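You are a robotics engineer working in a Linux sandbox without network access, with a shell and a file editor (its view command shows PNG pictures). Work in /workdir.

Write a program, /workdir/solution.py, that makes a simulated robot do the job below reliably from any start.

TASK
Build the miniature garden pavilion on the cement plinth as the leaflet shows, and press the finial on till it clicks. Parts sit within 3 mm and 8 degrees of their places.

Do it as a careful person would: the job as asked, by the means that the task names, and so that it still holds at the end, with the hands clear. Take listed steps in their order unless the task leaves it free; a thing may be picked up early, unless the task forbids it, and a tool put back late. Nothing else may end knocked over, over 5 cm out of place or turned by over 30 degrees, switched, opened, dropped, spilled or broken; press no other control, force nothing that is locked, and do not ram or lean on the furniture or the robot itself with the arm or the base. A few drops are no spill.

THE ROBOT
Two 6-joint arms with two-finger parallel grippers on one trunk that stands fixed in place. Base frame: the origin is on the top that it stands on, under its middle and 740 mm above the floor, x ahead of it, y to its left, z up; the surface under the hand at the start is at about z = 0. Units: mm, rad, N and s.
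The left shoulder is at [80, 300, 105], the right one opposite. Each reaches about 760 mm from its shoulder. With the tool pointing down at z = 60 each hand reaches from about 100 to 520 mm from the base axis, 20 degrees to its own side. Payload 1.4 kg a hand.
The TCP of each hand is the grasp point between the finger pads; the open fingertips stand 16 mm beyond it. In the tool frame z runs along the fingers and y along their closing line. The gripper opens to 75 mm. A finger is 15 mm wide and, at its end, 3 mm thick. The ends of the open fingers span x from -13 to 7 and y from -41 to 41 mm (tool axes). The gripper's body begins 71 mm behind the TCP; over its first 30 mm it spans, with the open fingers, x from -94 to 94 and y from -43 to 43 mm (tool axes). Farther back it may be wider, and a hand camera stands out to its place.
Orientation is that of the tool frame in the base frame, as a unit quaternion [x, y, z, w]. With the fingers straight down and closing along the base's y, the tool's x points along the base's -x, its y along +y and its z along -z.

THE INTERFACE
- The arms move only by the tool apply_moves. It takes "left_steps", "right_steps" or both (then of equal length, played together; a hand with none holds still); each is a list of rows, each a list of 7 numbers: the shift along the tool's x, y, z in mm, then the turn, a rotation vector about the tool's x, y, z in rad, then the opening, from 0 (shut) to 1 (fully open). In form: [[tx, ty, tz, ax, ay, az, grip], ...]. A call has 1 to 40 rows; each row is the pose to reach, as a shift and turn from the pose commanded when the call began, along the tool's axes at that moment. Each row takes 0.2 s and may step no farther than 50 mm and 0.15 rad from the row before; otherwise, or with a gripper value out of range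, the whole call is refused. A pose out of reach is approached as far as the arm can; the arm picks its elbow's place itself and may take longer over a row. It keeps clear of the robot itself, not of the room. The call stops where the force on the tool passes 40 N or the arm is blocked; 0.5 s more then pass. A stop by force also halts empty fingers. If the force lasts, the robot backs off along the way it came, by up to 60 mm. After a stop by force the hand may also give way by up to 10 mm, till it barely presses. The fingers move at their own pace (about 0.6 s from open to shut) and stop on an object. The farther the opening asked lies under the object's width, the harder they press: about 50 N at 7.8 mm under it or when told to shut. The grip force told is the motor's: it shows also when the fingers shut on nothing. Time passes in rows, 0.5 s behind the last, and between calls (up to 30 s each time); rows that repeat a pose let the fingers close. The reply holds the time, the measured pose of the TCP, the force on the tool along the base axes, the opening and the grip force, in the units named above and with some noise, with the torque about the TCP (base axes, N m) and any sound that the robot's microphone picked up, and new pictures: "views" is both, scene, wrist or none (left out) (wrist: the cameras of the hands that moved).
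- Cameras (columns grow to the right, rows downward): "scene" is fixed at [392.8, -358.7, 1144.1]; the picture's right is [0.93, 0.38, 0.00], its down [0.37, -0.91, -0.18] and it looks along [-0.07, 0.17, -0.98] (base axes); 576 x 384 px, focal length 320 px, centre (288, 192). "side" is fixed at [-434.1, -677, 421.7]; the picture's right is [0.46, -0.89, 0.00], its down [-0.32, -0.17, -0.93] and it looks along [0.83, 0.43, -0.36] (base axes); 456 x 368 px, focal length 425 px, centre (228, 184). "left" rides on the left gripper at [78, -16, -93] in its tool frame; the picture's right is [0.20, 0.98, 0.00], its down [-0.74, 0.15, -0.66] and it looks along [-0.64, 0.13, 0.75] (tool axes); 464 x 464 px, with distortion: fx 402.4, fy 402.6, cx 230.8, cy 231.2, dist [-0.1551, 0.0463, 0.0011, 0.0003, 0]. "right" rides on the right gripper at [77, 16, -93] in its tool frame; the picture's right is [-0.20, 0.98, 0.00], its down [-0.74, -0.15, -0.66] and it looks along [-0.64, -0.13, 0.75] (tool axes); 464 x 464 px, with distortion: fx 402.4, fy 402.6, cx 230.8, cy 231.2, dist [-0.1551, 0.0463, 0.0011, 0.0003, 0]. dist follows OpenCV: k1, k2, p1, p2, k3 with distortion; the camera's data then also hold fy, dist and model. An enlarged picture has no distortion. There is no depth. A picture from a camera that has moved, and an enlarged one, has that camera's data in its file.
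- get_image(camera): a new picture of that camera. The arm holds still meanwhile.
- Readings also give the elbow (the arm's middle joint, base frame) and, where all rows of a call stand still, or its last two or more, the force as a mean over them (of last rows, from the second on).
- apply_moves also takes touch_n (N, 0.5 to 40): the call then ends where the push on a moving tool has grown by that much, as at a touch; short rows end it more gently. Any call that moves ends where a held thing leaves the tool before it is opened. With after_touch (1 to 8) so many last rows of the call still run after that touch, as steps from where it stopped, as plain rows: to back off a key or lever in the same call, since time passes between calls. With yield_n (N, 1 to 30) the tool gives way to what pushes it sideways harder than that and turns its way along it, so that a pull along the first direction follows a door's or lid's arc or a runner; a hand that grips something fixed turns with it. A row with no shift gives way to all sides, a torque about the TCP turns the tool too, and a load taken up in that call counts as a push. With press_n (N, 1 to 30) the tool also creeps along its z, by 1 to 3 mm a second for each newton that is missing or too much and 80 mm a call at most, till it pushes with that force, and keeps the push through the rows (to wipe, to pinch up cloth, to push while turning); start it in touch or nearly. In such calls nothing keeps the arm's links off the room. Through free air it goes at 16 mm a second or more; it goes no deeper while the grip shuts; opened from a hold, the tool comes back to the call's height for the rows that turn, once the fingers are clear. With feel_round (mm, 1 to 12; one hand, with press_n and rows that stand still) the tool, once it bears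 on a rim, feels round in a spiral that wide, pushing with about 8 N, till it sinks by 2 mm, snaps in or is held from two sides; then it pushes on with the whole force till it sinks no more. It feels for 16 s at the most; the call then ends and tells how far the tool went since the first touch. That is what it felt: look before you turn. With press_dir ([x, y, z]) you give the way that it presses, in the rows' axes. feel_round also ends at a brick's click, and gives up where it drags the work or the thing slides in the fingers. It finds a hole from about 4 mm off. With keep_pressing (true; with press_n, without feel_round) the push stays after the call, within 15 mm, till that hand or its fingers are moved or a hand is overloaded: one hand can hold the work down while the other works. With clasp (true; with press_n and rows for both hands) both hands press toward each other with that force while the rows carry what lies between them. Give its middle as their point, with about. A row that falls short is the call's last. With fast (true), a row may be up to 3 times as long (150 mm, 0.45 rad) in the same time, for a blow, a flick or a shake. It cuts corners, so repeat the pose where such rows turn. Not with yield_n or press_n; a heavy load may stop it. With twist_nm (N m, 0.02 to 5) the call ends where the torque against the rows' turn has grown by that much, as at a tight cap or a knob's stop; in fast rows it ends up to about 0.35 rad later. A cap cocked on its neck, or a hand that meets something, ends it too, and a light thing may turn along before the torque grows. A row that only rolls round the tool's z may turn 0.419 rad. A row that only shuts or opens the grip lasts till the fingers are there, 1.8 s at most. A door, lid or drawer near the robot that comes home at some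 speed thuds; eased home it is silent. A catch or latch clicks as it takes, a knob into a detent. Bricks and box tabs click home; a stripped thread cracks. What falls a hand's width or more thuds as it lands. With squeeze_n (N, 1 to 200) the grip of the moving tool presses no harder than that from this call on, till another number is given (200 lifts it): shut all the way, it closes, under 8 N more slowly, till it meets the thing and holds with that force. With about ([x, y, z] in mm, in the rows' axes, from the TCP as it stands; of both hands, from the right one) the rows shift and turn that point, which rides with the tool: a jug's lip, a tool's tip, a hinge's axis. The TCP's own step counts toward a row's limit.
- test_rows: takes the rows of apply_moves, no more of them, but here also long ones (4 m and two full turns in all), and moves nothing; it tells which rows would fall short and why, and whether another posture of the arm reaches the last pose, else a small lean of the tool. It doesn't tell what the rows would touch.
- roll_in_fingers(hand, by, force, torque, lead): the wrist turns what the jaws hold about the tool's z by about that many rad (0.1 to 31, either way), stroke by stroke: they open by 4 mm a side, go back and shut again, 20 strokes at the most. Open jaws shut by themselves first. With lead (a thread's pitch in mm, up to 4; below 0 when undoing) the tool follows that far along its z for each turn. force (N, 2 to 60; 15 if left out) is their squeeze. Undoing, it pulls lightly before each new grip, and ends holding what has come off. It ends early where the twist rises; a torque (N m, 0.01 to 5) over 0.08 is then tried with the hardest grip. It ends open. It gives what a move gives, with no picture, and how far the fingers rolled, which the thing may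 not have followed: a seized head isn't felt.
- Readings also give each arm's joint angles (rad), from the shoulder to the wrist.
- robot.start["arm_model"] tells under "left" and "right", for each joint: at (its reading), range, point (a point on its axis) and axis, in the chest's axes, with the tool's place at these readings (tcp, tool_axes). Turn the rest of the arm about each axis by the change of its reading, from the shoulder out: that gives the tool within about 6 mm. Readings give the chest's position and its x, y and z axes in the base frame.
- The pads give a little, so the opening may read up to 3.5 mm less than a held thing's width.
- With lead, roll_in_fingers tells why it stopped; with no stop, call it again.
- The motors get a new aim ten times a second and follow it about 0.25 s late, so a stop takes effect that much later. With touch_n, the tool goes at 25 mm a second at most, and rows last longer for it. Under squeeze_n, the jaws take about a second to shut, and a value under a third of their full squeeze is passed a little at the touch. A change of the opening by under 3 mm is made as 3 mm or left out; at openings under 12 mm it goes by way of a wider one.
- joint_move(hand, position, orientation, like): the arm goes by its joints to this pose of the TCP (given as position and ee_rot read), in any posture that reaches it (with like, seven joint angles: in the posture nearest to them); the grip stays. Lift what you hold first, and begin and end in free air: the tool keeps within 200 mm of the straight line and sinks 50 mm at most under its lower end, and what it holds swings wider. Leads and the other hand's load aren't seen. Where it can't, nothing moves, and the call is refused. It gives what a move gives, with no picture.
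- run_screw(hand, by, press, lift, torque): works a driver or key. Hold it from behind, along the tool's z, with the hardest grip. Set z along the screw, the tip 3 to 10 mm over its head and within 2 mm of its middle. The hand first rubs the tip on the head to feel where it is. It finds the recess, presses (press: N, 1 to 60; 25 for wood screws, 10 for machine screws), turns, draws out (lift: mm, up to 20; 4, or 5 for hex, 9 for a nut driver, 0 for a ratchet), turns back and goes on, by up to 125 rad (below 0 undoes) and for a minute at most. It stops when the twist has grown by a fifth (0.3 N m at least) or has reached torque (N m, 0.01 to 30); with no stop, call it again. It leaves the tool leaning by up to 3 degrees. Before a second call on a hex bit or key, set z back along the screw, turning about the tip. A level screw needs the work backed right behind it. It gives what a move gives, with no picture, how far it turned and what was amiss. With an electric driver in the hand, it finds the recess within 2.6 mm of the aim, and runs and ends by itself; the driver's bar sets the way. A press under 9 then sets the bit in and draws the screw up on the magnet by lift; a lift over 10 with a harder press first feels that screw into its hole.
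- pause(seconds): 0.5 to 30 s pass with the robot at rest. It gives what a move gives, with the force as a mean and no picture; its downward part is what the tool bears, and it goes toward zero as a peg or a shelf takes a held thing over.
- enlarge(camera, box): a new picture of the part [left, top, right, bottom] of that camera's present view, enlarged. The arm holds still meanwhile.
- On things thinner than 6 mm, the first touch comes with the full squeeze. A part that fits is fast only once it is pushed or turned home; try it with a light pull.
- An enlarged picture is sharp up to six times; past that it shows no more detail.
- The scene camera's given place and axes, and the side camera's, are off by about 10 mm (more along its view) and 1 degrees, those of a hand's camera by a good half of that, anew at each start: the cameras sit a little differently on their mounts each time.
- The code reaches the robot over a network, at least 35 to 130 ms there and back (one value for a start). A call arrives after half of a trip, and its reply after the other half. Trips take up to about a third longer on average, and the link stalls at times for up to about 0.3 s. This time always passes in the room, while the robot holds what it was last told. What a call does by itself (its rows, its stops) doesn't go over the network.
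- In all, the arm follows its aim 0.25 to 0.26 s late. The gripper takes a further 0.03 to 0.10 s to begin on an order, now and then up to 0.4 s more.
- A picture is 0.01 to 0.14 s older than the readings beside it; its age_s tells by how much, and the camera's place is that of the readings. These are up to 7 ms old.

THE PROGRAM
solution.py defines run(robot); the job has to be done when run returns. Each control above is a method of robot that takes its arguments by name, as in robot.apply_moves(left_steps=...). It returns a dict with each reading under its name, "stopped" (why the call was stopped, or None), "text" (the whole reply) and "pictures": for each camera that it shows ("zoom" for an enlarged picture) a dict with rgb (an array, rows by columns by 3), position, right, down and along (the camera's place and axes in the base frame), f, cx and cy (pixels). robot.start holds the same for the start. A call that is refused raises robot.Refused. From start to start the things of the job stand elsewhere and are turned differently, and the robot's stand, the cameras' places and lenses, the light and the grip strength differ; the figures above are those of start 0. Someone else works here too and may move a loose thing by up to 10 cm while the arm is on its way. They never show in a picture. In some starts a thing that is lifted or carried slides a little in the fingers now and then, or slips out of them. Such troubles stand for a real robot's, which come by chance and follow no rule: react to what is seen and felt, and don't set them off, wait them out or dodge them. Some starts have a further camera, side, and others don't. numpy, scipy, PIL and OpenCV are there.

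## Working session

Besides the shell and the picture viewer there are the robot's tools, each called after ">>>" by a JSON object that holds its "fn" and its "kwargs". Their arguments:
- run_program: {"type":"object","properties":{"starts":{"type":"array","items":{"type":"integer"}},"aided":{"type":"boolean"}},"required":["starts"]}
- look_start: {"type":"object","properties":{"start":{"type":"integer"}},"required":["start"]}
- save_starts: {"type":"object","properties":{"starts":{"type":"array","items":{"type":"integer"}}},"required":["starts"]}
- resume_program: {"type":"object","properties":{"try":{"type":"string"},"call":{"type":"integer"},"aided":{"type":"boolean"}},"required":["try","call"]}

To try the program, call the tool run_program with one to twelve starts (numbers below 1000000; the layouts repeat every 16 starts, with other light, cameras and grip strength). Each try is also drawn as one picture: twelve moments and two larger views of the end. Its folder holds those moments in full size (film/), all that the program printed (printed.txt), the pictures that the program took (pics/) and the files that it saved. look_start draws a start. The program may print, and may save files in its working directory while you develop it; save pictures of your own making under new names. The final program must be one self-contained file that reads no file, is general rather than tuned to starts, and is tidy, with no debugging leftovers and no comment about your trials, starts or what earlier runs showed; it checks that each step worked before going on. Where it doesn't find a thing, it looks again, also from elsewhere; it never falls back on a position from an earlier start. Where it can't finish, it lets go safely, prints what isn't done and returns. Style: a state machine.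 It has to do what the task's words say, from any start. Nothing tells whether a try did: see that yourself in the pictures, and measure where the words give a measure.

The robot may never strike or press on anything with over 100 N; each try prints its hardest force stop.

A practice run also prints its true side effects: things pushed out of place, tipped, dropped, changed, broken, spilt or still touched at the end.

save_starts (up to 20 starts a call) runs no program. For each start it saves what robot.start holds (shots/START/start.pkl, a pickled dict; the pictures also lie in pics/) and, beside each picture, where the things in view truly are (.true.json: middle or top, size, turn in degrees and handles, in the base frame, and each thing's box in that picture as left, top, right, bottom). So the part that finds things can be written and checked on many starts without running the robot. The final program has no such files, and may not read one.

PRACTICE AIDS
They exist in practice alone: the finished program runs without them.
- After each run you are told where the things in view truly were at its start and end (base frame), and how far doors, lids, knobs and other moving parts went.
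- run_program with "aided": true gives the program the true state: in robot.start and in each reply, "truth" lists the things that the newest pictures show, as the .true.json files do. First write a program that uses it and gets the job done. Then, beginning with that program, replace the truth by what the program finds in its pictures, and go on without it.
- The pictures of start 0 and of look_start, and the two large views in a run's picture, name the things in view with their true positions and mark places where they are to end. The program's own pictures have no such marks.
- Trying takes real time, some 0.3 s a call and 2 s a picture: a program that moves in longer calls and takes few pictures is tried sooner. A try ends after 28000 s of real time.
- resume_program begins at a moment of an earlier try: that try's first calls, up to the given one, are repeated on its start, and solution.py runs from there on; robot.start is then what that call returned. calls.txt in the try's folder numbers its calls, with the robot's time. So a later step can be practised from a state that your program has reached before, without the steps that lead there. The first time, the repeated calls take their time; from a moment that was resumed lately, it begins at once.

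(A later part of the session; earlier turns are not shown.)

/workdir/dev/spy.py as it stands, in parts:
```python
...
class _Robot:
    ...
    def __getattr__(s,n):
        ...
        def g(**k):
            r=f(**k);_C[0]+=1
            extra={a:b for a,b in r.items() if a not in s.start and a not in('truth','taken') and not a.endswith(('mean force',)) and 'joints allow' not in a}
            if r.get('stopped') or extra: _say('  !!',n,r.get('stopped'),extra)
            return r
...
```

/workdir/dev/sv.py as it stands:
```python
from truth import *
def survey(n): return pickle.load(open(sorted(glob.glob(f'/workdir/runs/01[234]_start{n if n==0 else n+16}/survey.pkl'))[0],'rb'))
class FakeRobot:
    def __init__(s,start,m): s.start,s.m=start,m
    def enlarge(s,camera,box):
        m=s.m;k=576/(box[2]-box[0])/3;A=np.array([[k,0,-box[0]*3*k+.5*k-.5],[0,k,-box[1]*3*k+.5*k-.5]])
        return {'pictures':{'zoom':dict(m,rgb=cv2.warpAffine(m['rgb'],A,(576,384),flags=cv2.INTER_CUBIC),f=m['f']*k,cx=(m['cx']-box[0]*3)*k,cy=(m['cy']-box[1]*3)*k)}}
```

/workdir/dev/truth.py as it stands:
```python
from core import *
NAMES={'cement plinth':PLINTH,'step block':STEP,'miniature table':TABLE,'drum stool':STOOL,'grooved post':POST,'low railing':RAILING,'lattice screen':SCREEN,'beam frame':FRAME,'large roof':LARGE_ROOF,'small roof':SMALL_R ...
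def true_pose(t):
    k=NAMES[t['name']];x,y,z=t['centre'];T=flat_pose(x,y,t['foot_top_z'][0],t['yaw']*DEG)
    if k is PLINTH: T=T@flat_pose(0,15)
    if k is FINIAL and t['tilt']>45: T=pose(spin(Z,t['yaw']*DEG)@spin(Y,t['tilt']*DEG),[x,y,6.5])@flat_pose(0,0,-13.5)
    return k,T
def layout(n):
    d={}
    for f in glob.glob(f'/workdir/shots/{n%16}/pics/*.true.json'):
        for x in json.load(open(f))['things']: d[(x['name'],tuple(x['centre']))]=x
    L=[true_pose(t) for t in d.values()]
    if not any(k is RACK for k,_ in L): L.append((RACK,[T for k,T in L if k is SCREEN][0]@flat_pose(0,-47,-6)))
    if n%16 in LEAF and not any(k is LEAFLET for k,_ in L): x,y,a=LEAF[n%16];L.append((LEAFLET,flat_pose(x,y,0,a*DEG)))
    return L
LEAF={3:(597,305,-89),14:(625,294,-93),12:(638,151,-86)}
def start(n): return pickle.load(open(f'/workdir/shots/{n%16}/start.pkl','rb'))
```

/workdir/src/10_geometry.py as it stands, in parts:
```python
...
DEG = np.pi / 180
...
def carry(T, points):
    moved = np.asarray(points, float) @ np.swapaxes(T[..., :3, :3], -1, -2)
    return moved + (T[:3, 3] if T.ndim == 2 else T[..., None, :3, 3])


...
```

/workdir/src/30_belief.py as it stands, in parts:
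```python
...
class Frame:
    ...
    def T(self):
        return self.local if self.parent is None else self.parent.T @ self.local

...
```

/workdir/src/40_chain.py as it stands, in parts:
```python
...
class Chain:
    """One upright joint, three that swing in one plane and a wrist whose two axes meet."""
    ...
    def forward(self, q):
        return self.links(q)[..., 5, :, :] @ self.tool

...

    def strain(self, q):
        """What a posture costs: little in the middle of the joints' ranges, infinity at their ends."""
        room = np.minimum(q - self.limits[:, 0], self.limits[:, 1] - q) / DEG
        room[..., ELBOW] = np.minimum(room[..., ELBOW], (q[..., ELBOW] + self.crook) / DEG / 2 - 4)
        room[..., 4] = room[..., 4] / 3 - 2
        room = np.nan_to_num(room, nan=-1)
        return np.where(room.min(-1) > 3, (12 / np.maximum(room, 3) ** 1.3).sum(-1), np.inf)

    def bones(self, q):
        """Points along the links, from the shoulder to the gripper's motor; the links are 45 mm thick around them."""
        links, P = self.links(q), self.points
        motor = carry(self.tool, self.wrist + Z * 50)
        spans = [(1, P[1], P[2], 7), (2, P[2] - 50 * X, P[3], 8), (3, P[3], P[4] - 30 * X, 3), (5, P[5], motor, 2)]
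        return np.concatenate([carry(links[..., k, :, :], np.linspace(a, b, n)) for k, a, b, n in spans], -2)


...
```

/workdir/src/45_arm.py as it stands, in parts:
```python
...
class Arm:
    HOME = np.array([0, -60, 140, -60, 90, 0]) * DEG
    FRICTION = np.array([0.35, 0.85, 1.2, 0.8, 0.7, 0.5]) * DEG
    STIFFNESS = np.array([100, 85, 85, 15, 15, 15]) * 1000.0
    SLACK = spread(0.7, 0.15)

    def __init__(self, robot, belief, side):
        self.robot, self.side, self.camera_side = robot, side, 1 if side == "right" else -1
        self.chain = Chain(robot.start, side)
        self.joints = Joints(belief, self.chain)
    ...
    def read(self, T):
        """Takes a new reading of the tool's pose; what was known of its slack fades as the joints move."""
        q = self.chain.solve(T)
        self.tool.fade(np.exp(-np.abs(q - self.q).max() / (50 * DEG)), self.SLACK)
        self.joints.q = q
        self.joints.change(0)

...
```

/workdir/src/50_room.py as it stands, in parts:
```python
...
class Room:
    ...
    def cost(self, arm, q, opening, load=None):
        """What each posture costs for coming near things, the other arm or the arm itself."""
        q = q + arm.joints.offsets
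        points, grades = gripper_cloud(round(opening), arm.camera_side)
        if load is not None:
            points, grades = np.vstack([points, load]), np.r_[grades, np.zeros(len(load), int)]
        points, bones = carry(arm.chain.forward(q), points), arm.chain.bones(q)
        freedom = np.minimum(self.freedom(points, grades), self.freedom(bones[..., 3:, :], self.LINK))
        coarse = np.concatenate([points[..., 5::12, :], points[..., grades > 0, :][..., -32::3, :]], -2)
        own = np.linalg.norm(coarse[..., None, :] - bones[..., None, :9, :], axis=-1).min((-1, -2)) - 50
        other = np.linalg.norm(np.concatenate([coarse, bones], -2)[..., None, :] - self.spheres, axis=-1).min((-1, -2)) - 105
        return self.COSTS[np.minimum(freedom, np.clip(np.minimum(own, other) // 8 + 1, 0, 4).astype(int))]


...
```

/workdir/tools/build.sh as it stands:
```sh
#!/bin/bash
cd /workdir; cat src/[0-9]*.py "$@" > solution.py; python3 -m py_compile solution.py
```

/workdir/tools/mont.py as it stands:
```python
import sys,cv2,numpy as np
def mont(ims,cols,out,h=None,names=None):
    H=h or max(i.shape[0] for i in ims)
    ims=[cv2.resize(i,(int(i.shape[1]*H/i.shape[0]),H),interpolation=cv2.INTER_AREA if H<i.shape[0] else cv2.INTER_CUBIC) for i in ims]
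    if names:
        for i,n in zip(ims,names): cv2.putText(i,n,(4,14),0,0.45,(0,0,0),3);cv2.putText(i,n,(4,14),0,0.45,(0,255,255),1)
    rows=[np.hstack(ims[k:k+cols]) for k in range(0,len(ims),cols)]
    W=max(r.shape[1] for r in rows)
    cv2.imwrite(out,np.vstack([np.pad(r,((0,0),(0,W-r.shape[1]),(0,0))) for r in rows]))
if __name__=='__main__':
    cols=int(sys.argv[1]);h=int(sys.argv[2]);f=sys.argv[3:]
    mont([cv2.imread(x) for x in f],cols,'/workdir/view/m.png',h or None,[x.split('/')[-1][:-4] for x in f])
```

```bash
cd /workdir && python3 - <<'E'
import re
p='src/40_chain.py';s=open(p).read()
s=s.replace('''    def strain(self, q):''','''    def outreach(self, q):
        """How far the wrist stands out from the upright joint's axis; near that axis the arm would swing wildly."""
        lengths = np.linalg.norm(np.diff(self.points[1:5], axis=0), axis=1)
        leans = np.cumsum(q[..., 1:4], -1) + [0, self.crook, 0]
        return self.points[1, 0] - self.base[0] + np.sin(leans) @ lengths

    def strain(self, q):''')
open(p,'w').write(s)
p='src/50_room.py';s=open(p).read()
s=s.replace('''        return self.COSTS[np.minimum(freedom, np.clip(np.minimum(own, other) // 8 + 1, 0, 4).astype(int))]''','''        clearance = np.min([own, other, arm.chain.outreach(q) - 40], 0)
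        return self.COSTS[np.minimum(freedom, np.clip(clearance // 8 + 1, 0, 4).astype(int))]''')
open(p,'w').write(s)
p='dev/spy.py';s=open(p).read()
s=s.replace("and 'joints allow' not in a","and 'joints allow' not in a and 'of its own' not in a")
open(p,'w').write(s)
E
cd dev && cat > t_home.py <<'E'
from sv import *
s=survey(13)
c=Chain(s['start'],'left');print((c.limits/DEG).round(),c.points.round(1),c.crook/DEG,c.wrist)
for h in [0,-60,140,-60,90,0],[0,-55,138,-40,90,0],[0,-52,138,-45,90,0],[0,-50,135,-50,90,0],[0,-48,135,-55,90,0]:
    q=np.array(h)*DEG;T=c.forward(q);print(h,c.outreach(q).round(),carry(T,c.wrist).round(),T[:3,3].round(),c.bones(q)[7].round())
E
python3 t_home.py
```

```text
[[-148.  173.]
 [ -88.  118.]
 [   2.  175.]
 [ -88.   88.]
 [   2.  178.]
 [-118.  118.]] [[ 60.1 300.   64. ]
 [ 80.1 300.  104.9]
 [ 80.1 300.  369. ]
 [ 20.2 300.  614. ]
 [ 20.2 300.  688. ]
 [ 20.2 300.  688. ]] -13.74409617768833 [-4.39889352e+01 -3.38023923e-02 -1.66322316e+02]
[0, -60, 140, -60, 90, 0] 47.0 [108. 300. 408.] [206. 300. 549.] [-157.  300.  286.]
[0, -55, 138, -40, 90, 0] 90.0 [150. 300. 400.] [296. 300. 492.] [-142.  300.  306.]
[0, -52, 138, -45, 90, 0] 101.0 [161. 300. 400.] [303. 300. 497.] [-131.  300.  317.]
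[0, -50, 135, -50, 90, 0] 99.0 [159. 300. 416.] [291. 300. 527.] [-127.  300.  324.]
[0, -48, 135, -55, 90, 0] 105.0 [165. 300. 417.] [290. 300. 535.] [-119.  300.  332.]
```

```bash
cd /workdir && sed -i 's/HOME = np.array(\[0, -60, 140, -60, 90, 0\]) \* DEG/HOME = np.array([0, -56, 140, -52, 90, 0]) * DEG/' src/45_arm.py && tools/build.sh dev/spy.py
```

```text
(no output)
```

>>> {"fn": "run_program", "kwargs": {"starts": [13]}}

```text
start 13: the program ran to its end; ended at 108 s after 60 calls; force stops 0; side effects: none; picture: runs/017_start13/film.png
truly, at the start (base frame, mm): cement plinth middle [353.0, -99.0, 15.0], turned -101.0 degrees; step block middle [202.0, -372.0, 10.0], turned 133.0 degrees; miniature table middle [200.0, -219.0, 19.0], turned 52.0 degrees; drum stool middle [537.0, -457.0, 13.0], turned -172.0 degrees; grooved post middle [174.0, 230.0, 56.0], turned -76.0 degrees; grooved post middle [188.0, 171.0, 56.0], turned -76.0 degrees; grooved post middle [202.0, 113.0, 56.0], turned -76.0 degrees; grooved post middle [216.0, 55.0, 56.0], turned -76.0 degrees; low railing middle [231.0, 207.0, 22.0], turned -76.0 degrees; low railing middle [257.0, 101.0, 22.0], turned -76.0 degrees; lattice screen middle [284.0, 164.0, 41.0], turned -76.0 degrees; beam frame middle [443.0, 134.0, 6.0], turned -59.0 degrees; large roof middle [414.0, -315.0, 32.0], turned -88.0 degrees; small roof middle [295.0, -464.0, 25.0], turned -80.0 degrees; finial middle [541.0, -253.0, 7.0], turned -136.0 degrees; parts holder middle [239.0, 153.0, 9.0], turned -76.0 degrees
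truly, at the end (base frame, mm): cement plinth middle [353.0, -99.0, 15.0], turned -101.0 degrees; step block middle [262.0, -363.0, 16.0], turned -169.0 degrees; miniature table middle [200.0, -219.0, 19.0], turned 52.0 degrees; drum stool middle [537.0, -457.0, 13.0], turned -172.0 degrees; drum stool middle [188.0, -454.0, 13.0], turned -177.0 degrees; grooved post middle [174.0, 230.0, 56.0], turned -76.0 degrees; grooved post middle [188.0, 171.0, 56.0], turned -76.0 degrees; grooved post middle [202.0, 113.0, 56.0], turned -76.0 degrees; grooved post middle [216.0, 55.0, 56.0], turned -76.0 degrees; low railing middle [231.0, 207.0, 22.0], turned -76.0 degrees; low railing middle [257.0, 101.0, 22.0], turned -76.0 degrees; lattice screen middle [284.0, 164.0, 41.0], turned -76.0 degrees; beam frame middle [443.0, 134.0, 6.0], turned -59.0 degrees; large roof middle [414.0, -315.0, 32.0], turned -88.0 degrees; small roof middle [295.0, -464.0, 25.0], turned -80.0 degrees
put: the right arm was stopped: stopped in row 11 (right hand): the held thing left the tool; the commanded pose is now the measured one
```

```bash
cd /workdir && sed -n '/choose/,$p' runs/017_start13/dev.txt; tail -22 runs/017_start13/calls.txt; ls runs/017_start13
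```

```text
   22 [choose] t=23 call=25
   23 [calibrate] t=23 call=25
   24   grip 75.0 75.1
   27     v13 fingers m0.88 n197 s2 [-5.4, 0.2, 7.3, -0.1, -0.0, -0.1]
   27     v13 large roof m0.92 n185 s2 [13.6, -5.0, 4.5, 1.4, -1.7, -0.9]
   27     v13 plinth m0.68 n199 s1 [0.8, -0.3, 0.6, -0.1, 0.1, 0.2]
   29     v14 fingers m0.88 n197 s0 [0.0, -0.0, -0.0, -0.0, -0.0, -0.0]
   29     v14 large roof m0.75 n185 s5 [-0.5, -3.6, -2.5, -0.7, 0.1, 0.1]
   29     v14 plinth m0.78 n151 s1 [-0.1, 0.2, -0.7, 0.0, -0.1, -0.1]
   31     v15 fingers m0.85 n197 s0 [-0.0, 0.0, 0.1, 0.0, -0.0, 0.0]
   32     v15 large roof m0.81 n133 s2 [-0.4, -0.3, -1.7, 0.4, 0.1, -0.1]
   32     v15 plinth m0.89 n226 s10 [-0.8, 0.9, 2.0, -0.0, 0.5, 0.0]
   33     v16 fingers m0.89 n197 s0 [-0.0, -0.0, -0.0, 0.0, -0.0, -0.0]
   34     v16 large roof m0.59 n194 s4 [-0.5, -0.1, -1.2, -0.1, 0.4, 0.1]
   34     v16 plinth m0.88 n82 s0 [-0.2, 0.1, 0.2, -0.0, 0.0, -0.0]
   34   grip 40 40.0
   36     v17 fingers m0.85 n191 s0 [0.0, 0.0, -0.0, 0.0, -0.0, 0.0]
   36     v17 plinth m0.70 n413 s23 [-3.9, 0.4, 2.6, 0.1, 0.5, -0.1]
   36     v17 large roof m0.63 n73 s2 [-0.2, 0.3, -0.8, 0.1, 0.1, 0.0]
   36     v17 parts holder m0.92 n51 s0 [-3.3, 2.8, 0.0, 0.0, 0.0, -0.3]
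   36     v17 beam frame m0.79 n61 s5 [1.1, 0.8, 1.3, 0.2, -0.1, -0.1]
   38     v18 fingers m0.84 n191 s0 [0.0, 0.0, -0.0, 0.0, -0.0, 0.0]
   38     v18 plinth m0.74 n398 s7 [-1.3, -1.4, 1.1, -0.2, 0.3, -0.0]
   38     v18 large roof m0.85 n95 s0 [0.1, -0.0, -0.0, -0.0, 0.0, -0.1]
   38     v18 parts holder m0.88 n29 s0 [-0.1, -1.4, 0.0, -0.0, 0.0, 0.0]
   38     v18 beam frame m0.85 n34 s0 [0.2, 0.0, 0.1, 0.0, -0.0, -0.0]
   41     v19 fingers m0.87 n191 s0 [0.0, 0.0, 0.0, 0.0, -0.0, 0.0]
   41     v19 plinth m0.79 n373 s7 [-1.1, 0.6, 0.7, -0.1, 0.3, -0.1]
   41     v19 large roof m0.77 n67 s6 [-0.1, 0.4, -1.5, 0.2, 0.0, 0.0]
   41     v19 parts holder m0.89 n73 s2 [2.3, -0.8, 0.2, -0.0, -0.0, 0.6]
   41     v19 beam frame m0.84 n32 s0 [0.3, 0.1, 0.3, 0.0, -0.0, 0.1]
   41   offsets [0.52, -0.26, 0.31, 2.46, 0.98, -1.2] mount [-1.0, 0.3, -8.9, -0.2, -0.1, -0.0]
   41 [choose] t=74 call=42
   42   errand step block right tilt 10 hold [0.0, 7.0, 15.5] cost 8.1 drop 0 place [0.0, -87.2, 10.0]
   42 [pick] t=74 call=42
   42   grip 68 68.0
   44     v20 step block m0.70 n136 s3 [1.1, 2.9, 1.5, 0.0, -0.1, -0.2]
   45     v20 step block m0.71 n138 s0 [-0.4, 0.6, 0.6, 0.2, -0.1, -1.9]
   45    find step block True [188.3, -376.4, 10.0] 133
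   45 [take_hold] t=81 call=45
   46     v21 step block m0.69 n154 s2 [0.4, 0.2, 0.3, 0.0, 0.0, 0.1]
   47     v22 step block m0.65 n168 s7 [1.0, -0.2, 0.2, 0.0, 0.0, 0.2]
   48      runup [0.07, 0.2, 0.02, 0.06, -0.11, -0.43] [-0.4, 1.0, -0.5]
   49     v23 step block m0.69 n165 s1 [-0.0, 0.2, 0.2, 0.0, -0.0, 0.0]
   50      runup [0.13, -0.07, 0.0, 0.0, -0.07, -0.13] [0.3, 0.5, 0.2]
   50   around [0.5, -0.2, -0.3, -0.1, 0.1, -0.2]
   51   grip 0 45.1
   53     v24 step block m0.64 n151 s14 [-0.1, -2.6, -0.6, -0.1, 0.0, -0.2]
   53 [put] t=99 call=58
   55   !! apply_moves stopped in row 11 (right hand): the held thing left the tool; the commanded pose is now the measured one {'stopped in row 11 (right hand)': 'the held thing left the tool; the commanded pose is now the measured one'}
   55 [recover] t=102 call=59
   55 [finish] t=102 call=59
   56 END 60 calls 1 troubles
39 67.0 s apply_moves
40 67.1 s enlarge
41 73.6 s apply_moves
42 73.7 s enlarge
43 76.0 s apply_moves
44 80.7 s apply_moves
45 80.8 s enlarge
46 83.5 s apply_moves
47 83.6 s enlarge
48 86.5 s apply_moves
49 86.6 s enlarge
50 87.9 s apply_moves
51 90.1 s apply_moves
52 90.2 s enlarge
53 91.5 s apply_moves
54 93.7 s apply_moves
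55 94.7 s apply_moves
56 96.0 s apply_moves
57 98.8 s apply_moves
58 98.9 s enlarge
59 102.0 s apply_moves
60 108.3 s apply_moves
calls.txt
dev.txt
film
film.png
pics
printed.txt
solution.py
v003.jpg
v004.jpg
v009.jpg
v010.jpg
v011.jpg
v012.jpg
v013.jpg
v014.jpg
v015.jpg
v016.jpg
v017.jpg
v018.jpg
v019.jpg
v020.jpg
v021.jpg
v022.jpg
v023.jpg
v024.jpg
```

View /workdir/runs/017_start13/film.png

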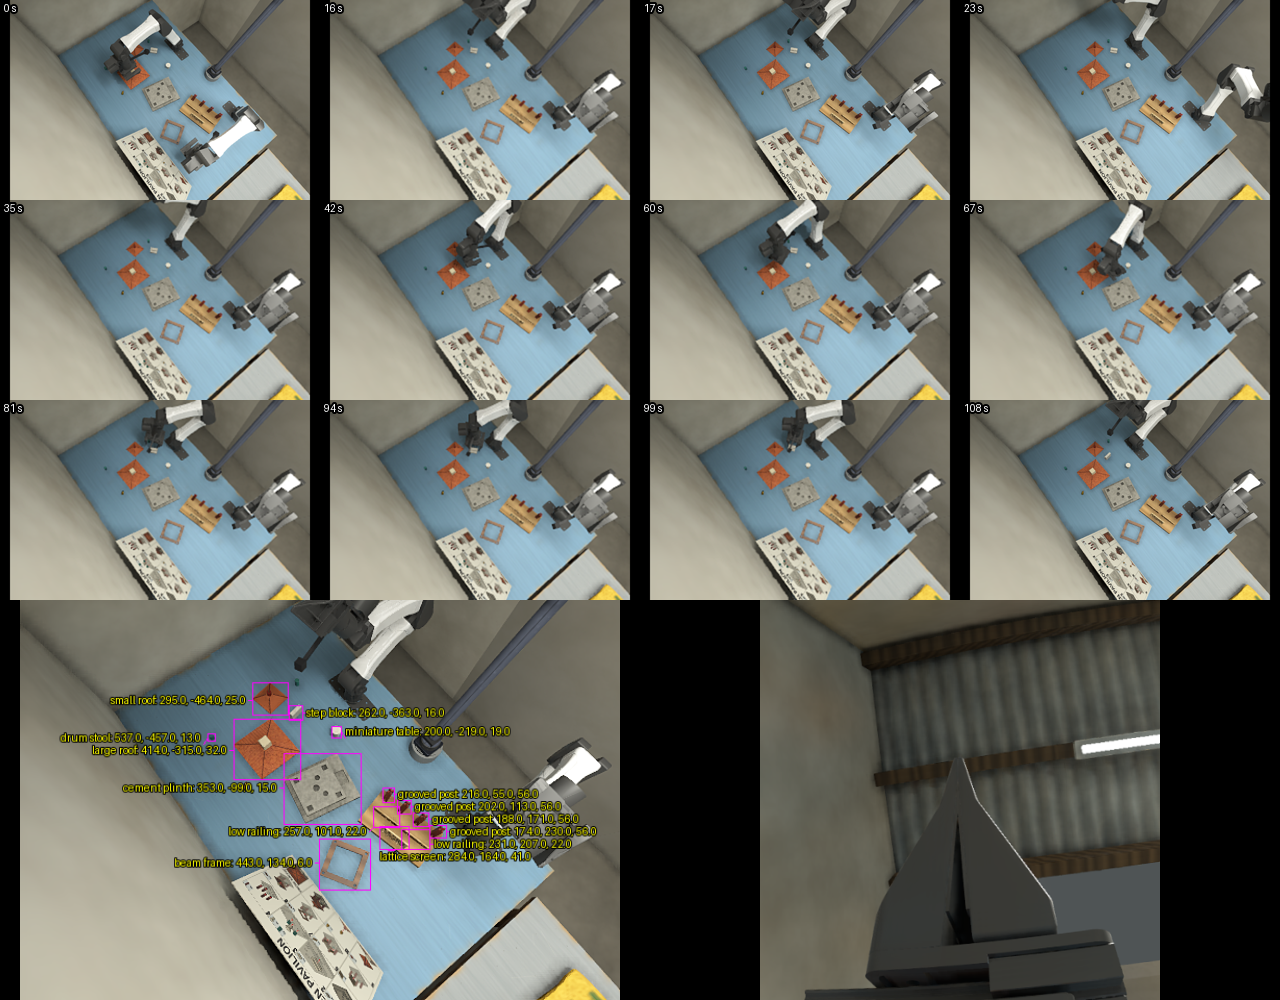

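```bash
cd /workdir && python3 tools/mont.py 3 500 runs/017_start13/v0{13,17,19,20,23,24}.jpg
```

```text
(no output)
```

View /workdir/view/m.png

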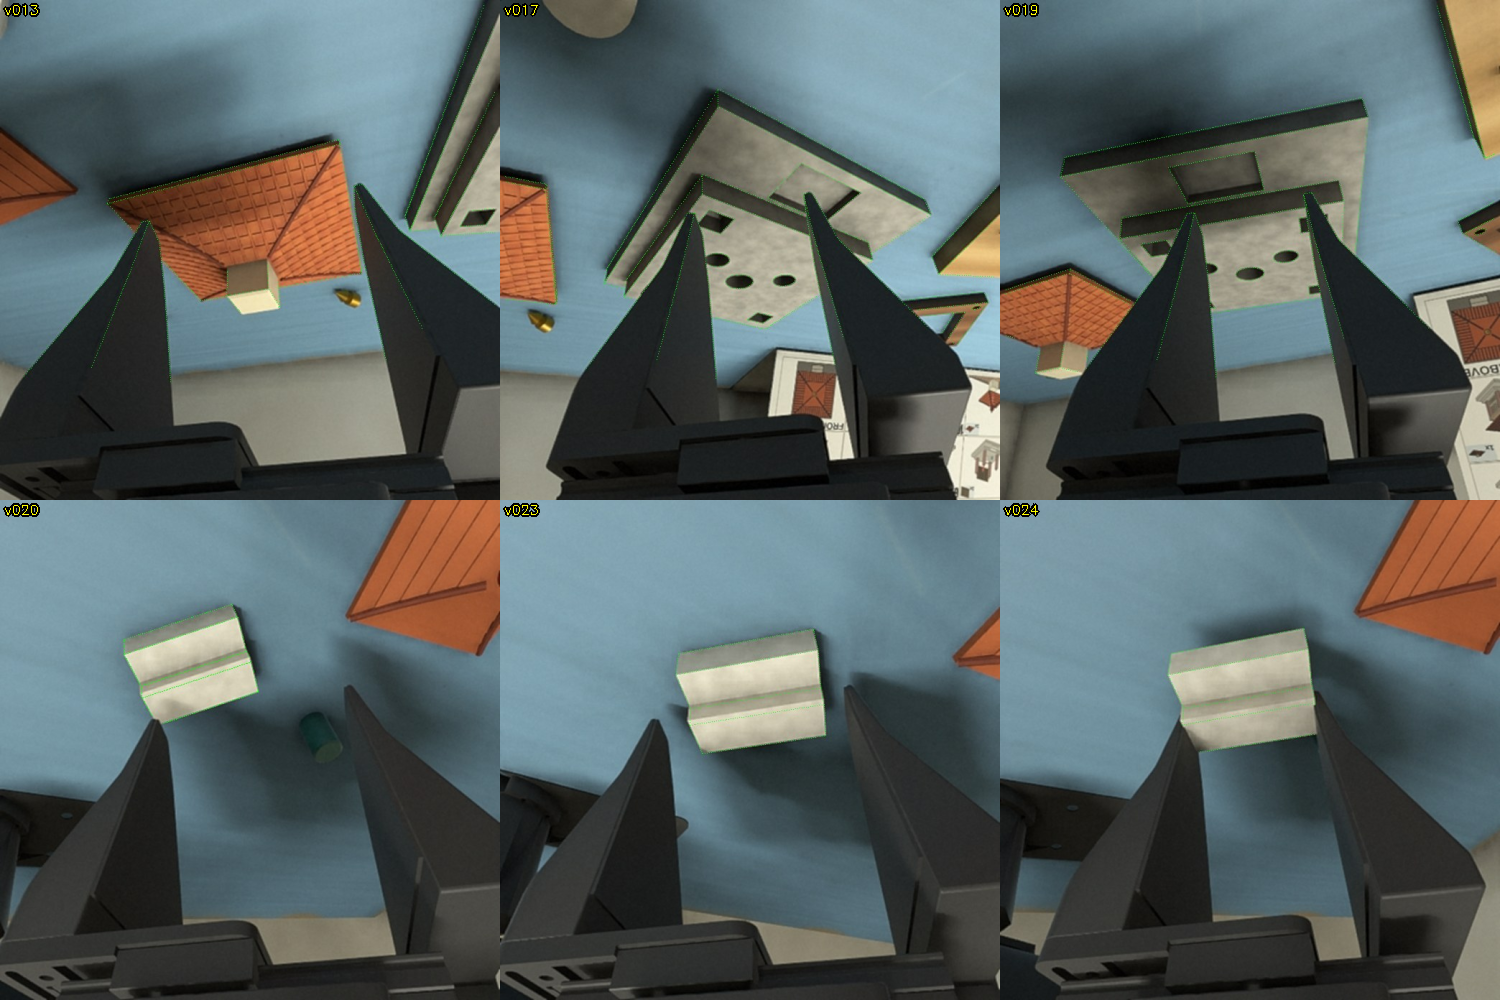

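>>> {"fn": "run_program", "kwargs": {"starts": [29,17]}}

```text
start 29: the program ran to its end; ended at 219 s after 133 calls; force stops 0; side effects: none; picture: runs/018_start29/film.png
truly, at the start (base frame, mm): cement plinth middle [353.0, -99.0, 15.0], turned -101.0 degrees; step block middle [202.0, -372.0, 10.0], turned 133.0 degrees; miniature table middle [200.0, -219.0, 19.0], turned 52.0 degrees; drum stool middle [537.0, -457.0, 13.0], turned -172.0 degrees; drum stool middle [188.0, -454.0, 13.0], turned -177.0 degrees; grooved post middle [174.0, 230.0, 56.0], turned -76.0 degrees; grooved post middle [188.0, 171.0, 56.0], turned -76.0 degrees; grooved post middle [202.0, 113.0, 56.0], turned -76.0 degrees; grooved post middle [216.0, 55.0, 56.0], turned -76.0 degrees; low railing middle [231.0, 207.0, 22.0], turned -76.0 degrees; low railing middle [257.0, 101.0, 22.0], turned -76.0 degrees; lattice screen middle [284.0, 164.0, 41.0], turned -76.0 degrees; beam frame middle [443.0, 134.0, 6.0], turned -59.0 degrees; large roof middle [414.0, -315.0, 32.0], turned -88.0 degrees; small roof middle [295.0, -464.0, 25.0], turned -80.0 degrees; finial middle [541.0, -253.0, 7.0], turned -136.0 degrees
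truly, at the end (base frame, mm): cement plinth middle [353.0, -99.0, 15.0], turned -101.0 degrees; step block middle [282.0, -87.0, 24.0], turned -102.0 degrees; miniature table middle [200.0, -219.0, 19.0], turned 52.0 degrees; drum stool middle [537.0, -457.0, 13.0], turned -172.0 degrees; drum stool middle [188.0, -454.0, 13.0], turned -177.0 degrees; grooved post middle [174.0, 230.0, 56.0], turned -76.0 degrees; grooved post middle [188.0, 171.0, 56.0], turned -76.0 degrees; grooved post middle [202.0, 113.0, 56.0], turned -76.0 degrees; grooved post middle [216.0, 55.0, 56.0], turned -76.0 degrees; low railing middle [231.0, 207.0, 22.0], turned -76.0 degrees; low railing middle [257.0, 101.0, 22.0], turned -76.0 degrees; lattice screen middle [284.0, 164.0, 41.0], turned -76.0 degrees; beam frame middle [443.0, 134.0, 6.0], turned -59.0 degrees; large roof middle [414.0, -315.0, 32.0], turned -88.0 degrees; small roof middle [295.0, -464.0, 25.0], turned -80.0 degrees; finial middle [541.0, -253.0, 7.0], turned -136.0 degrees
check: the step block is not to be seen in its place

start 17: the program ran to its end; ended at 138 s after 70 calls; force stops 0; side effects: hut steps is still touched; picture: runs/018_start17/film.png
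truly, at the start (base frame, mm): cement plinth middle [190.0, -91.0, 15.0], turned -91.0 degrees; step block middle [353.0, -373.0, 10.0], turned 19.0 degrees; miniature table middle [296.0, 41.0, 19.0], turned -15.0 degrees; drum stool middle [644.0, -73.0, 13.0], turned 149.0 degrees; drum stool middle [539.0, -352.0, 13.0], turned -121.0 degrees; grooved post middle [218.0, 298.0, 56.0], turned -94.0 degrees; grooved post middle [214.0, 238.0, 56.0], turned -94.0 degrees; grooved post middle [210.0, 178.0, 56.0], turned -94.0 degrees; grooved post middle [206.0, 118.0, 56.0], turned -94.0 degrees; low railing middle [266.0, 260.0, 22.0], turned -94.0 degrees; low railing middle [258.0, 150.0, 22.0], turned -94.0 degrees; lattice screen middle [304.0, 202.0, 41.0], turned -94.0 degrees; beam frame middle [416.0, 309.0, 6.0], turned -165.0 degrees; large roof middle [427.0, -197.0, 32.0], turned 11.0 degrees; small roof middle [451.0, -358.0, 25.0], turned 10.0 degrees; finial middle [267.0, -324.0, 7.0], turned -25.0 degrees
truly, at the end (base frame, mm): cement plinth middle [190.0, -91.0, 15.0], turned -91.0 degrees; step block middle [251.0, -303.0, 539.0], turned 88.0 degrees; miniature table middle [296.0, 41.0, 19.0], turned -15.0 degrees; drum stool middle [644.0, -73.0, 13.0], turned 149.0 degrees; drum stool middle [539.0, -352.0, 13.0], turned -121.0 degrees; grooved post middle [218.0, 298.0, 56.0], turned -94.0 degrees; grooved post middle [214.0, 238.0, 56.0], turned -94.0 degrees; grooved post middle [210.0, 178.0, 56.0], turned -94.0 degrees; grooved post middle [206.0, 118.0, 56.0], turned -94.0 degrees; low railing middle [266.0, 260.0, 22.0], turned -94.0 degrees; low railing middle [258.0, 150.0, 22.0], turned -94.0 degrees; lattice screen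 middle [304.0, 202.0, 41.0], turned -94.0 degrees; beam frame middle [416.0, 309.0, 6.0], turned -165.0 degrees; large roof middle [427.0, -197.0, 32.0], turned 11.0 degrees; small roof middle [451.0, -358.0, 25.0], turned 10.0 degrees; finial middle [267.0, -324.0, 7.0], turned -25.0 degrees
put: the step block is no longer in the fingers
```

```bash
cd /workdir && sed -n '/offsets/,$p' runs/018_start29/dev.txt | cut -c1-150 | head -150; echo; sed -n '/offsets/,$p' runs/018_start17/dev.txt| cut -c1-150
```

```text
   43   offsets [0.44, -0.57, 0.35, 2.59, 0.91, -1.12] mount [-1.6, -6.9, 12.9, 0.6, 0.6, -0.2]
   43 [choose] t=75 call=47
   44   errand step block right tilt -30 hold [0.0, 7.0, 12.0] cost 9.0 drop 0 place [0.0, -87.2, 10.0]
   44 [pick] t=75 call=47
   45   grip 68 68.0
   47     v24 step block m0.65 n137 s10 [0.1, 3.8, 2.3, 0.1, -0.0, 0.1]
   47     v24 step block m0.77 n136 s1 [-0.4, 1.5, 1.0, 0.2, -0.1, -1.9]
   47    find step block True [187.1, -378.3, 10.0] 133
   47 [take_hold] t=80 call=50
   49     v25 step block m0.72 n144 s2 [0.2, 0.5, 0.4, 0.0, -0.0, 0.0]
   50     v26 step block m0.68 n154 s11 [1.0, -0.3, 0.8, 0.1, 0.0, 0.2]
   51      runup [-0.07, 0.19, -0.16, 0.25, -0.2, -0.47] [-0.1, 0.1, 0.1]
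   52     v27 step block m0.72 n155 s5 [0.4, -0.3, 0.4, 0.1, -0.0, 0.1]
   52   around [1.2, 0.2, 1.0, -0.4, -0.0, -0.5]
   53   grip 0 45.4
   55     v28 step block m0.70 n118 s3 [0.0, -0.9, 0.2, 0.4, 0.0, -0.1]
   55 [put] t=95 call=61
   59     v29 plinth m0.75 n369 s22 [-0.6, 2.6, 2.3, 0.1, 0.4, -0.2]
   59     v29 step block m0.68 n118 s0 [0.0, -0.0, 0.1, 0.1, -0.1, 0.0]
   61     v30 plinth m0.79 n397 s4 [2.2, 1.4, -0.6, -0.2, 0.2, -0.4]
   61     v30 step block m0.71 n109 s3 [0.2, -2.8, -4.7, -6.1, -0.6, 0.0]
   64      runup [0.83, -0.57, -0.07, 0.62, 1.66, -0.09] [-0.5, 0.6, 6.2]
   64     v31 plinth m0.70 n520 s5 [-0.1, -0.2, -0.6, -0.2, 0.2, 0.0]
   64     v31 step block m0.73 n108 s0 [-0.0, -0.0, -0.2, -0.0, 0.0, 0.1]
   66      runup [0.71, -0.39, -0.49, 0.88, 1.43, 0.48] [-0.1, 1.2, 6.5]
   68      runup [0.23, 0.42, 0.16, -0.19, -0.4, 0.17] [-1.8, 0.4, -3.3]
   70      runup [0.08, 0.3, 0.15, -0.21, -0.58, -0.02] [-1.5, 0.4, -3.2]
   73      runup [0.06, 0.11, 0.24, -0.45, -0.52, -0.09] [-1.1, 0.8, -2.4]
   75      runup [0.03, 0.29, -0.14, 0.15, -0.4, -0.13] [-0.8, 0.6, -1.6]
   77      runup [0.04, -0.05, 0.2, -0.28, -0.44, -0.29] [-0.9, 0.6, -1.5]
   79      runup [0.08, 0.09, 0.03, -0.27, -0.28, -0.13] [-0.6, 1.2, -1.0]
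   80      runup [0.17, -0.06, -0.09, 0.04, -0.12, 0.24] [-0.7, 1.0, 0.3]
   82      runup [0.09, -0.27, 0.07, 0.15, -0.22, -0.1] [-0.9, 0.0, 0.3]
   86   peck False runups 10 [-1.7, 1.2, 5.7, 1.3, 0.7, 0.2] F [-1.5, 1.6, -1.2]
   87     v32 plinth m0.68 n509 s11 [-0.2, 0.7, 1.4, -0.1, 0.3, 0.0]
   87     v32 step block m0.73 n108 s0 [-0.0, 0.0, 0.0, -0.0, 0.1, 0.0]
   89      runup [0.13, 0.12, -0.13, 0.25, -0.25, -0.14] [-1.0, 0.6, -0.7]
   90     v33 plinth m0.74 n495 s17 [-0.6, -1.1, -0.4, -0.1, 0.1, 0.2]
   90     v33 step block m0.73 n108 s0 [-0.0, 0.0, 0.0, -0.0, 0.0, 0.0]
   92      runup [0.28, 0.06, 0.44, -0.67, 0.86, -0.02] [0.3, -0.2, 0.2]
   94      runup [-0.26, 0.06, -0.2, 0.15, -0.64, -0.07] [0.0, 0.2, -0.9]
   96      runup [-0.17, 0.05, -0.34, 0.27, -0.41, -0.13] [0.3, 0.8, 0.1]
   97      runup [-0.03, 0.0, -0.06, 0.05, -0.13, 0.08] [-0.1, 0.1, -0.1]
  100   peck False runups 5 [-1.1, 1.7, 3.8, 1.3, 0.4, 0.1] F [-0.5, 1.3, -2.5]
  101     v34 plinth m0.68 n506 s15 [0.1, 1.3, 1.0, -0.1, 0.2, -0.1]
  101     v34 step block m0.73 n108 s0 [-0.0, 0.0, 0.0, -0.0, 0.0, 0.0]
  103      runup [0.3, -0.06, 0.19, -0.31, 0.75, -0.03] [0.2, 0.4, 1.3]
  104     v35 plinth m0.74 n499 s5 [0.4, 0.0, -0.7, -0.1, -0.0, -0.0]
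  104     v35 step block m0.74 n108 s0 [0.0, 0.0, -0.0, -0.0, -0.0, 0.0]
  106      runup [-0.16, -0.12, -0.08, 0.18, -0.56, -0.06] [-0.4, -0.0, -0.5]
  108   peck False runups 2 [-1.6, 1.1, 4.4, 1.3, 0.5, 0.2] F [-0.6, 1.2, -3.0]
  109     v36 plinth m0.71 n504 s8 [-0.4, 0.2, 0.8, -0.1, 0.1, -0.1]
  109     v36 step block m0.73 n108 s0 [0.0, 0.0, 0.0, -0.0, 0.0, 0.0]
  111      runup [0.17, 0.07, -0.02, -0.14, -0.22, 0.06] [-0.9, 1.3, -0.6]
  112     v37 plinth m0.77 n496 s10 [-0.4, -0.9, -0.4, -0.0, 0.0, 0.1]
  112     v37 step block m0.74 n108 s0 [0.0, 0.0, 0.0, -0.0, -0.0, 0.0]
  113      runup [0.35, -0.61, -0.42, 0.59, 0.76, 0.47] [0.3, 1.2, 5.8]
  114   peck True runups 2 [1.1, 0.3, -2.5, 1.7, -1.6, 0.6] F [-5.4, -0.2, 4.6]
  114 [sink] t=187 call=120
  116   sunk [1.3, 0.8, 2.3, 1.2, -0.1, 0.0] F [-8.1, -0.1, 11.4]
  116 [let_go] t=192 call=122
  117   grip 57 57.5
  118 [check] t=197 call=125
  118     v38 plinth m0.74 n455 s6 [-0.6, 1.6, 0.5, -0.0, 0.2, -0.0]
  118     v38 step block False m0.53 n63 [0.73, 0.98]
  121     v39 plinth m0.68 n362 s8 [-2.3, -1.5, -0.7, -0.2, 0.3, 0.0]
  121     v39 step block False m0.35 n86 [0.91, 0.95]
  123     v40 plinth m0.69 n400 s10 [-0.3, -3.0, -0.6, -0.1, -0.1, 0.3]
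  123     v40 step block False m0.25 n45 [0.83, 0.95]
  125     v41 plinth m0.72 n442 s1 [-0.6, -2.2, 0.1, -0.0, -0.1, 0.2]
  125     v41 step block False m0.35 n73 [0.91, 0.95]
  125 [recover] t=213 call=132
  125 [finish] t=213 call=132
  126 END 133 calls 1 troubles

   45   offsets [-0.2, 0.16, -0.14, -1.19, -0.87, -2.62] mount [-1.3, -3.8, 3.9, 0.5, 0.2, -0.5]
   45 [choose] t=87 call=46
   45   errand step block right tilt 10 hold [0.0, 7.0, 12.0] cost 7.1 drop 0 place [0.0, -87.2, 10.0]
   45 [pick] t=87 call=46
   46   grip 68 67.9
   48     v22 step block m0.76 n119 s1 [0.4, -1.3, -0.5, -0.1, 0.0, -0.0]
   48     v22 step block m0.78 n118 s1 [0.5, 0.3, -0.4, -0.4, 0.3, 4.7]
   48    find step block True [358.3, -375.5, 10.0] 20
   48 [take_hold] t=92 call=49
   49     v23 step block m0.74 n130 s1 [0.7, 1.4, -0.5, -0.1, 0.0, 0.5]
   51     v24 step block m0.74 n139 s3 [0.1, 0.0, -0.5, -0.1, 0.1, 0.1]
   52      runup [-0.03, 0.14, -0.21, 0.2, -0.02, -0.31] [-0.1, -0.2, 0.2]
   52     v25 step block m0.76 n139 s1 [-0.8, -1.2, -0.2, -0.1, 0.0, -0.2]
   52   around [-0.3, 1.0, -0.2, 0.0, 0.2, -0.4]
   53   grip 0 45.2
   56     v26 step block m0.67 n121 s3 [-0.0, 1.1, -0.2, -0.3, 0.1, -0.1]
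   56 [put] t=107 call=60
   64     v27 plinth m0.80 n359 s13 [-1.2, -0.8, 1.6, -0.1, 0.4, 0.3]
   64     v27 step block m0.69 n121 s0 [0.0, 0.1, 0.0, 0.0, 0.1, 0.0]
   65     v28 plinth m0.81 n480 s6 [0.3, 0.3, -0.1, -0.1, 0.2, -0.2]
   65     v28 step block m0.74 n122 s0 [0.0, 0.1, 0.0, 0.1, 0.0, -0.0]
   67      runup [-0.42, 0.39, 0.01, -0.0, -0.09, -0.5] [1.1, -0.5, -1.4]
   68     v29 plinth m0.82 n358 s19 [-0.7, -0.9, 0.4, 0.1, 0.2, 0.3]
   68     v29 step block False m0.65 n82 [0.77, 0.05]
   68 [recover] t=127 call=68
   68 [finish] t=127 call=68
   74 END 70 calls 1 troubles
```

```bash
cd /workdir && python3 tools/mont.py 3 620 runs/018_start29/v0{30,37,38,39}.jpg runs/018_start17/v0{28,29}.jpg
```

```text
(no output)
```

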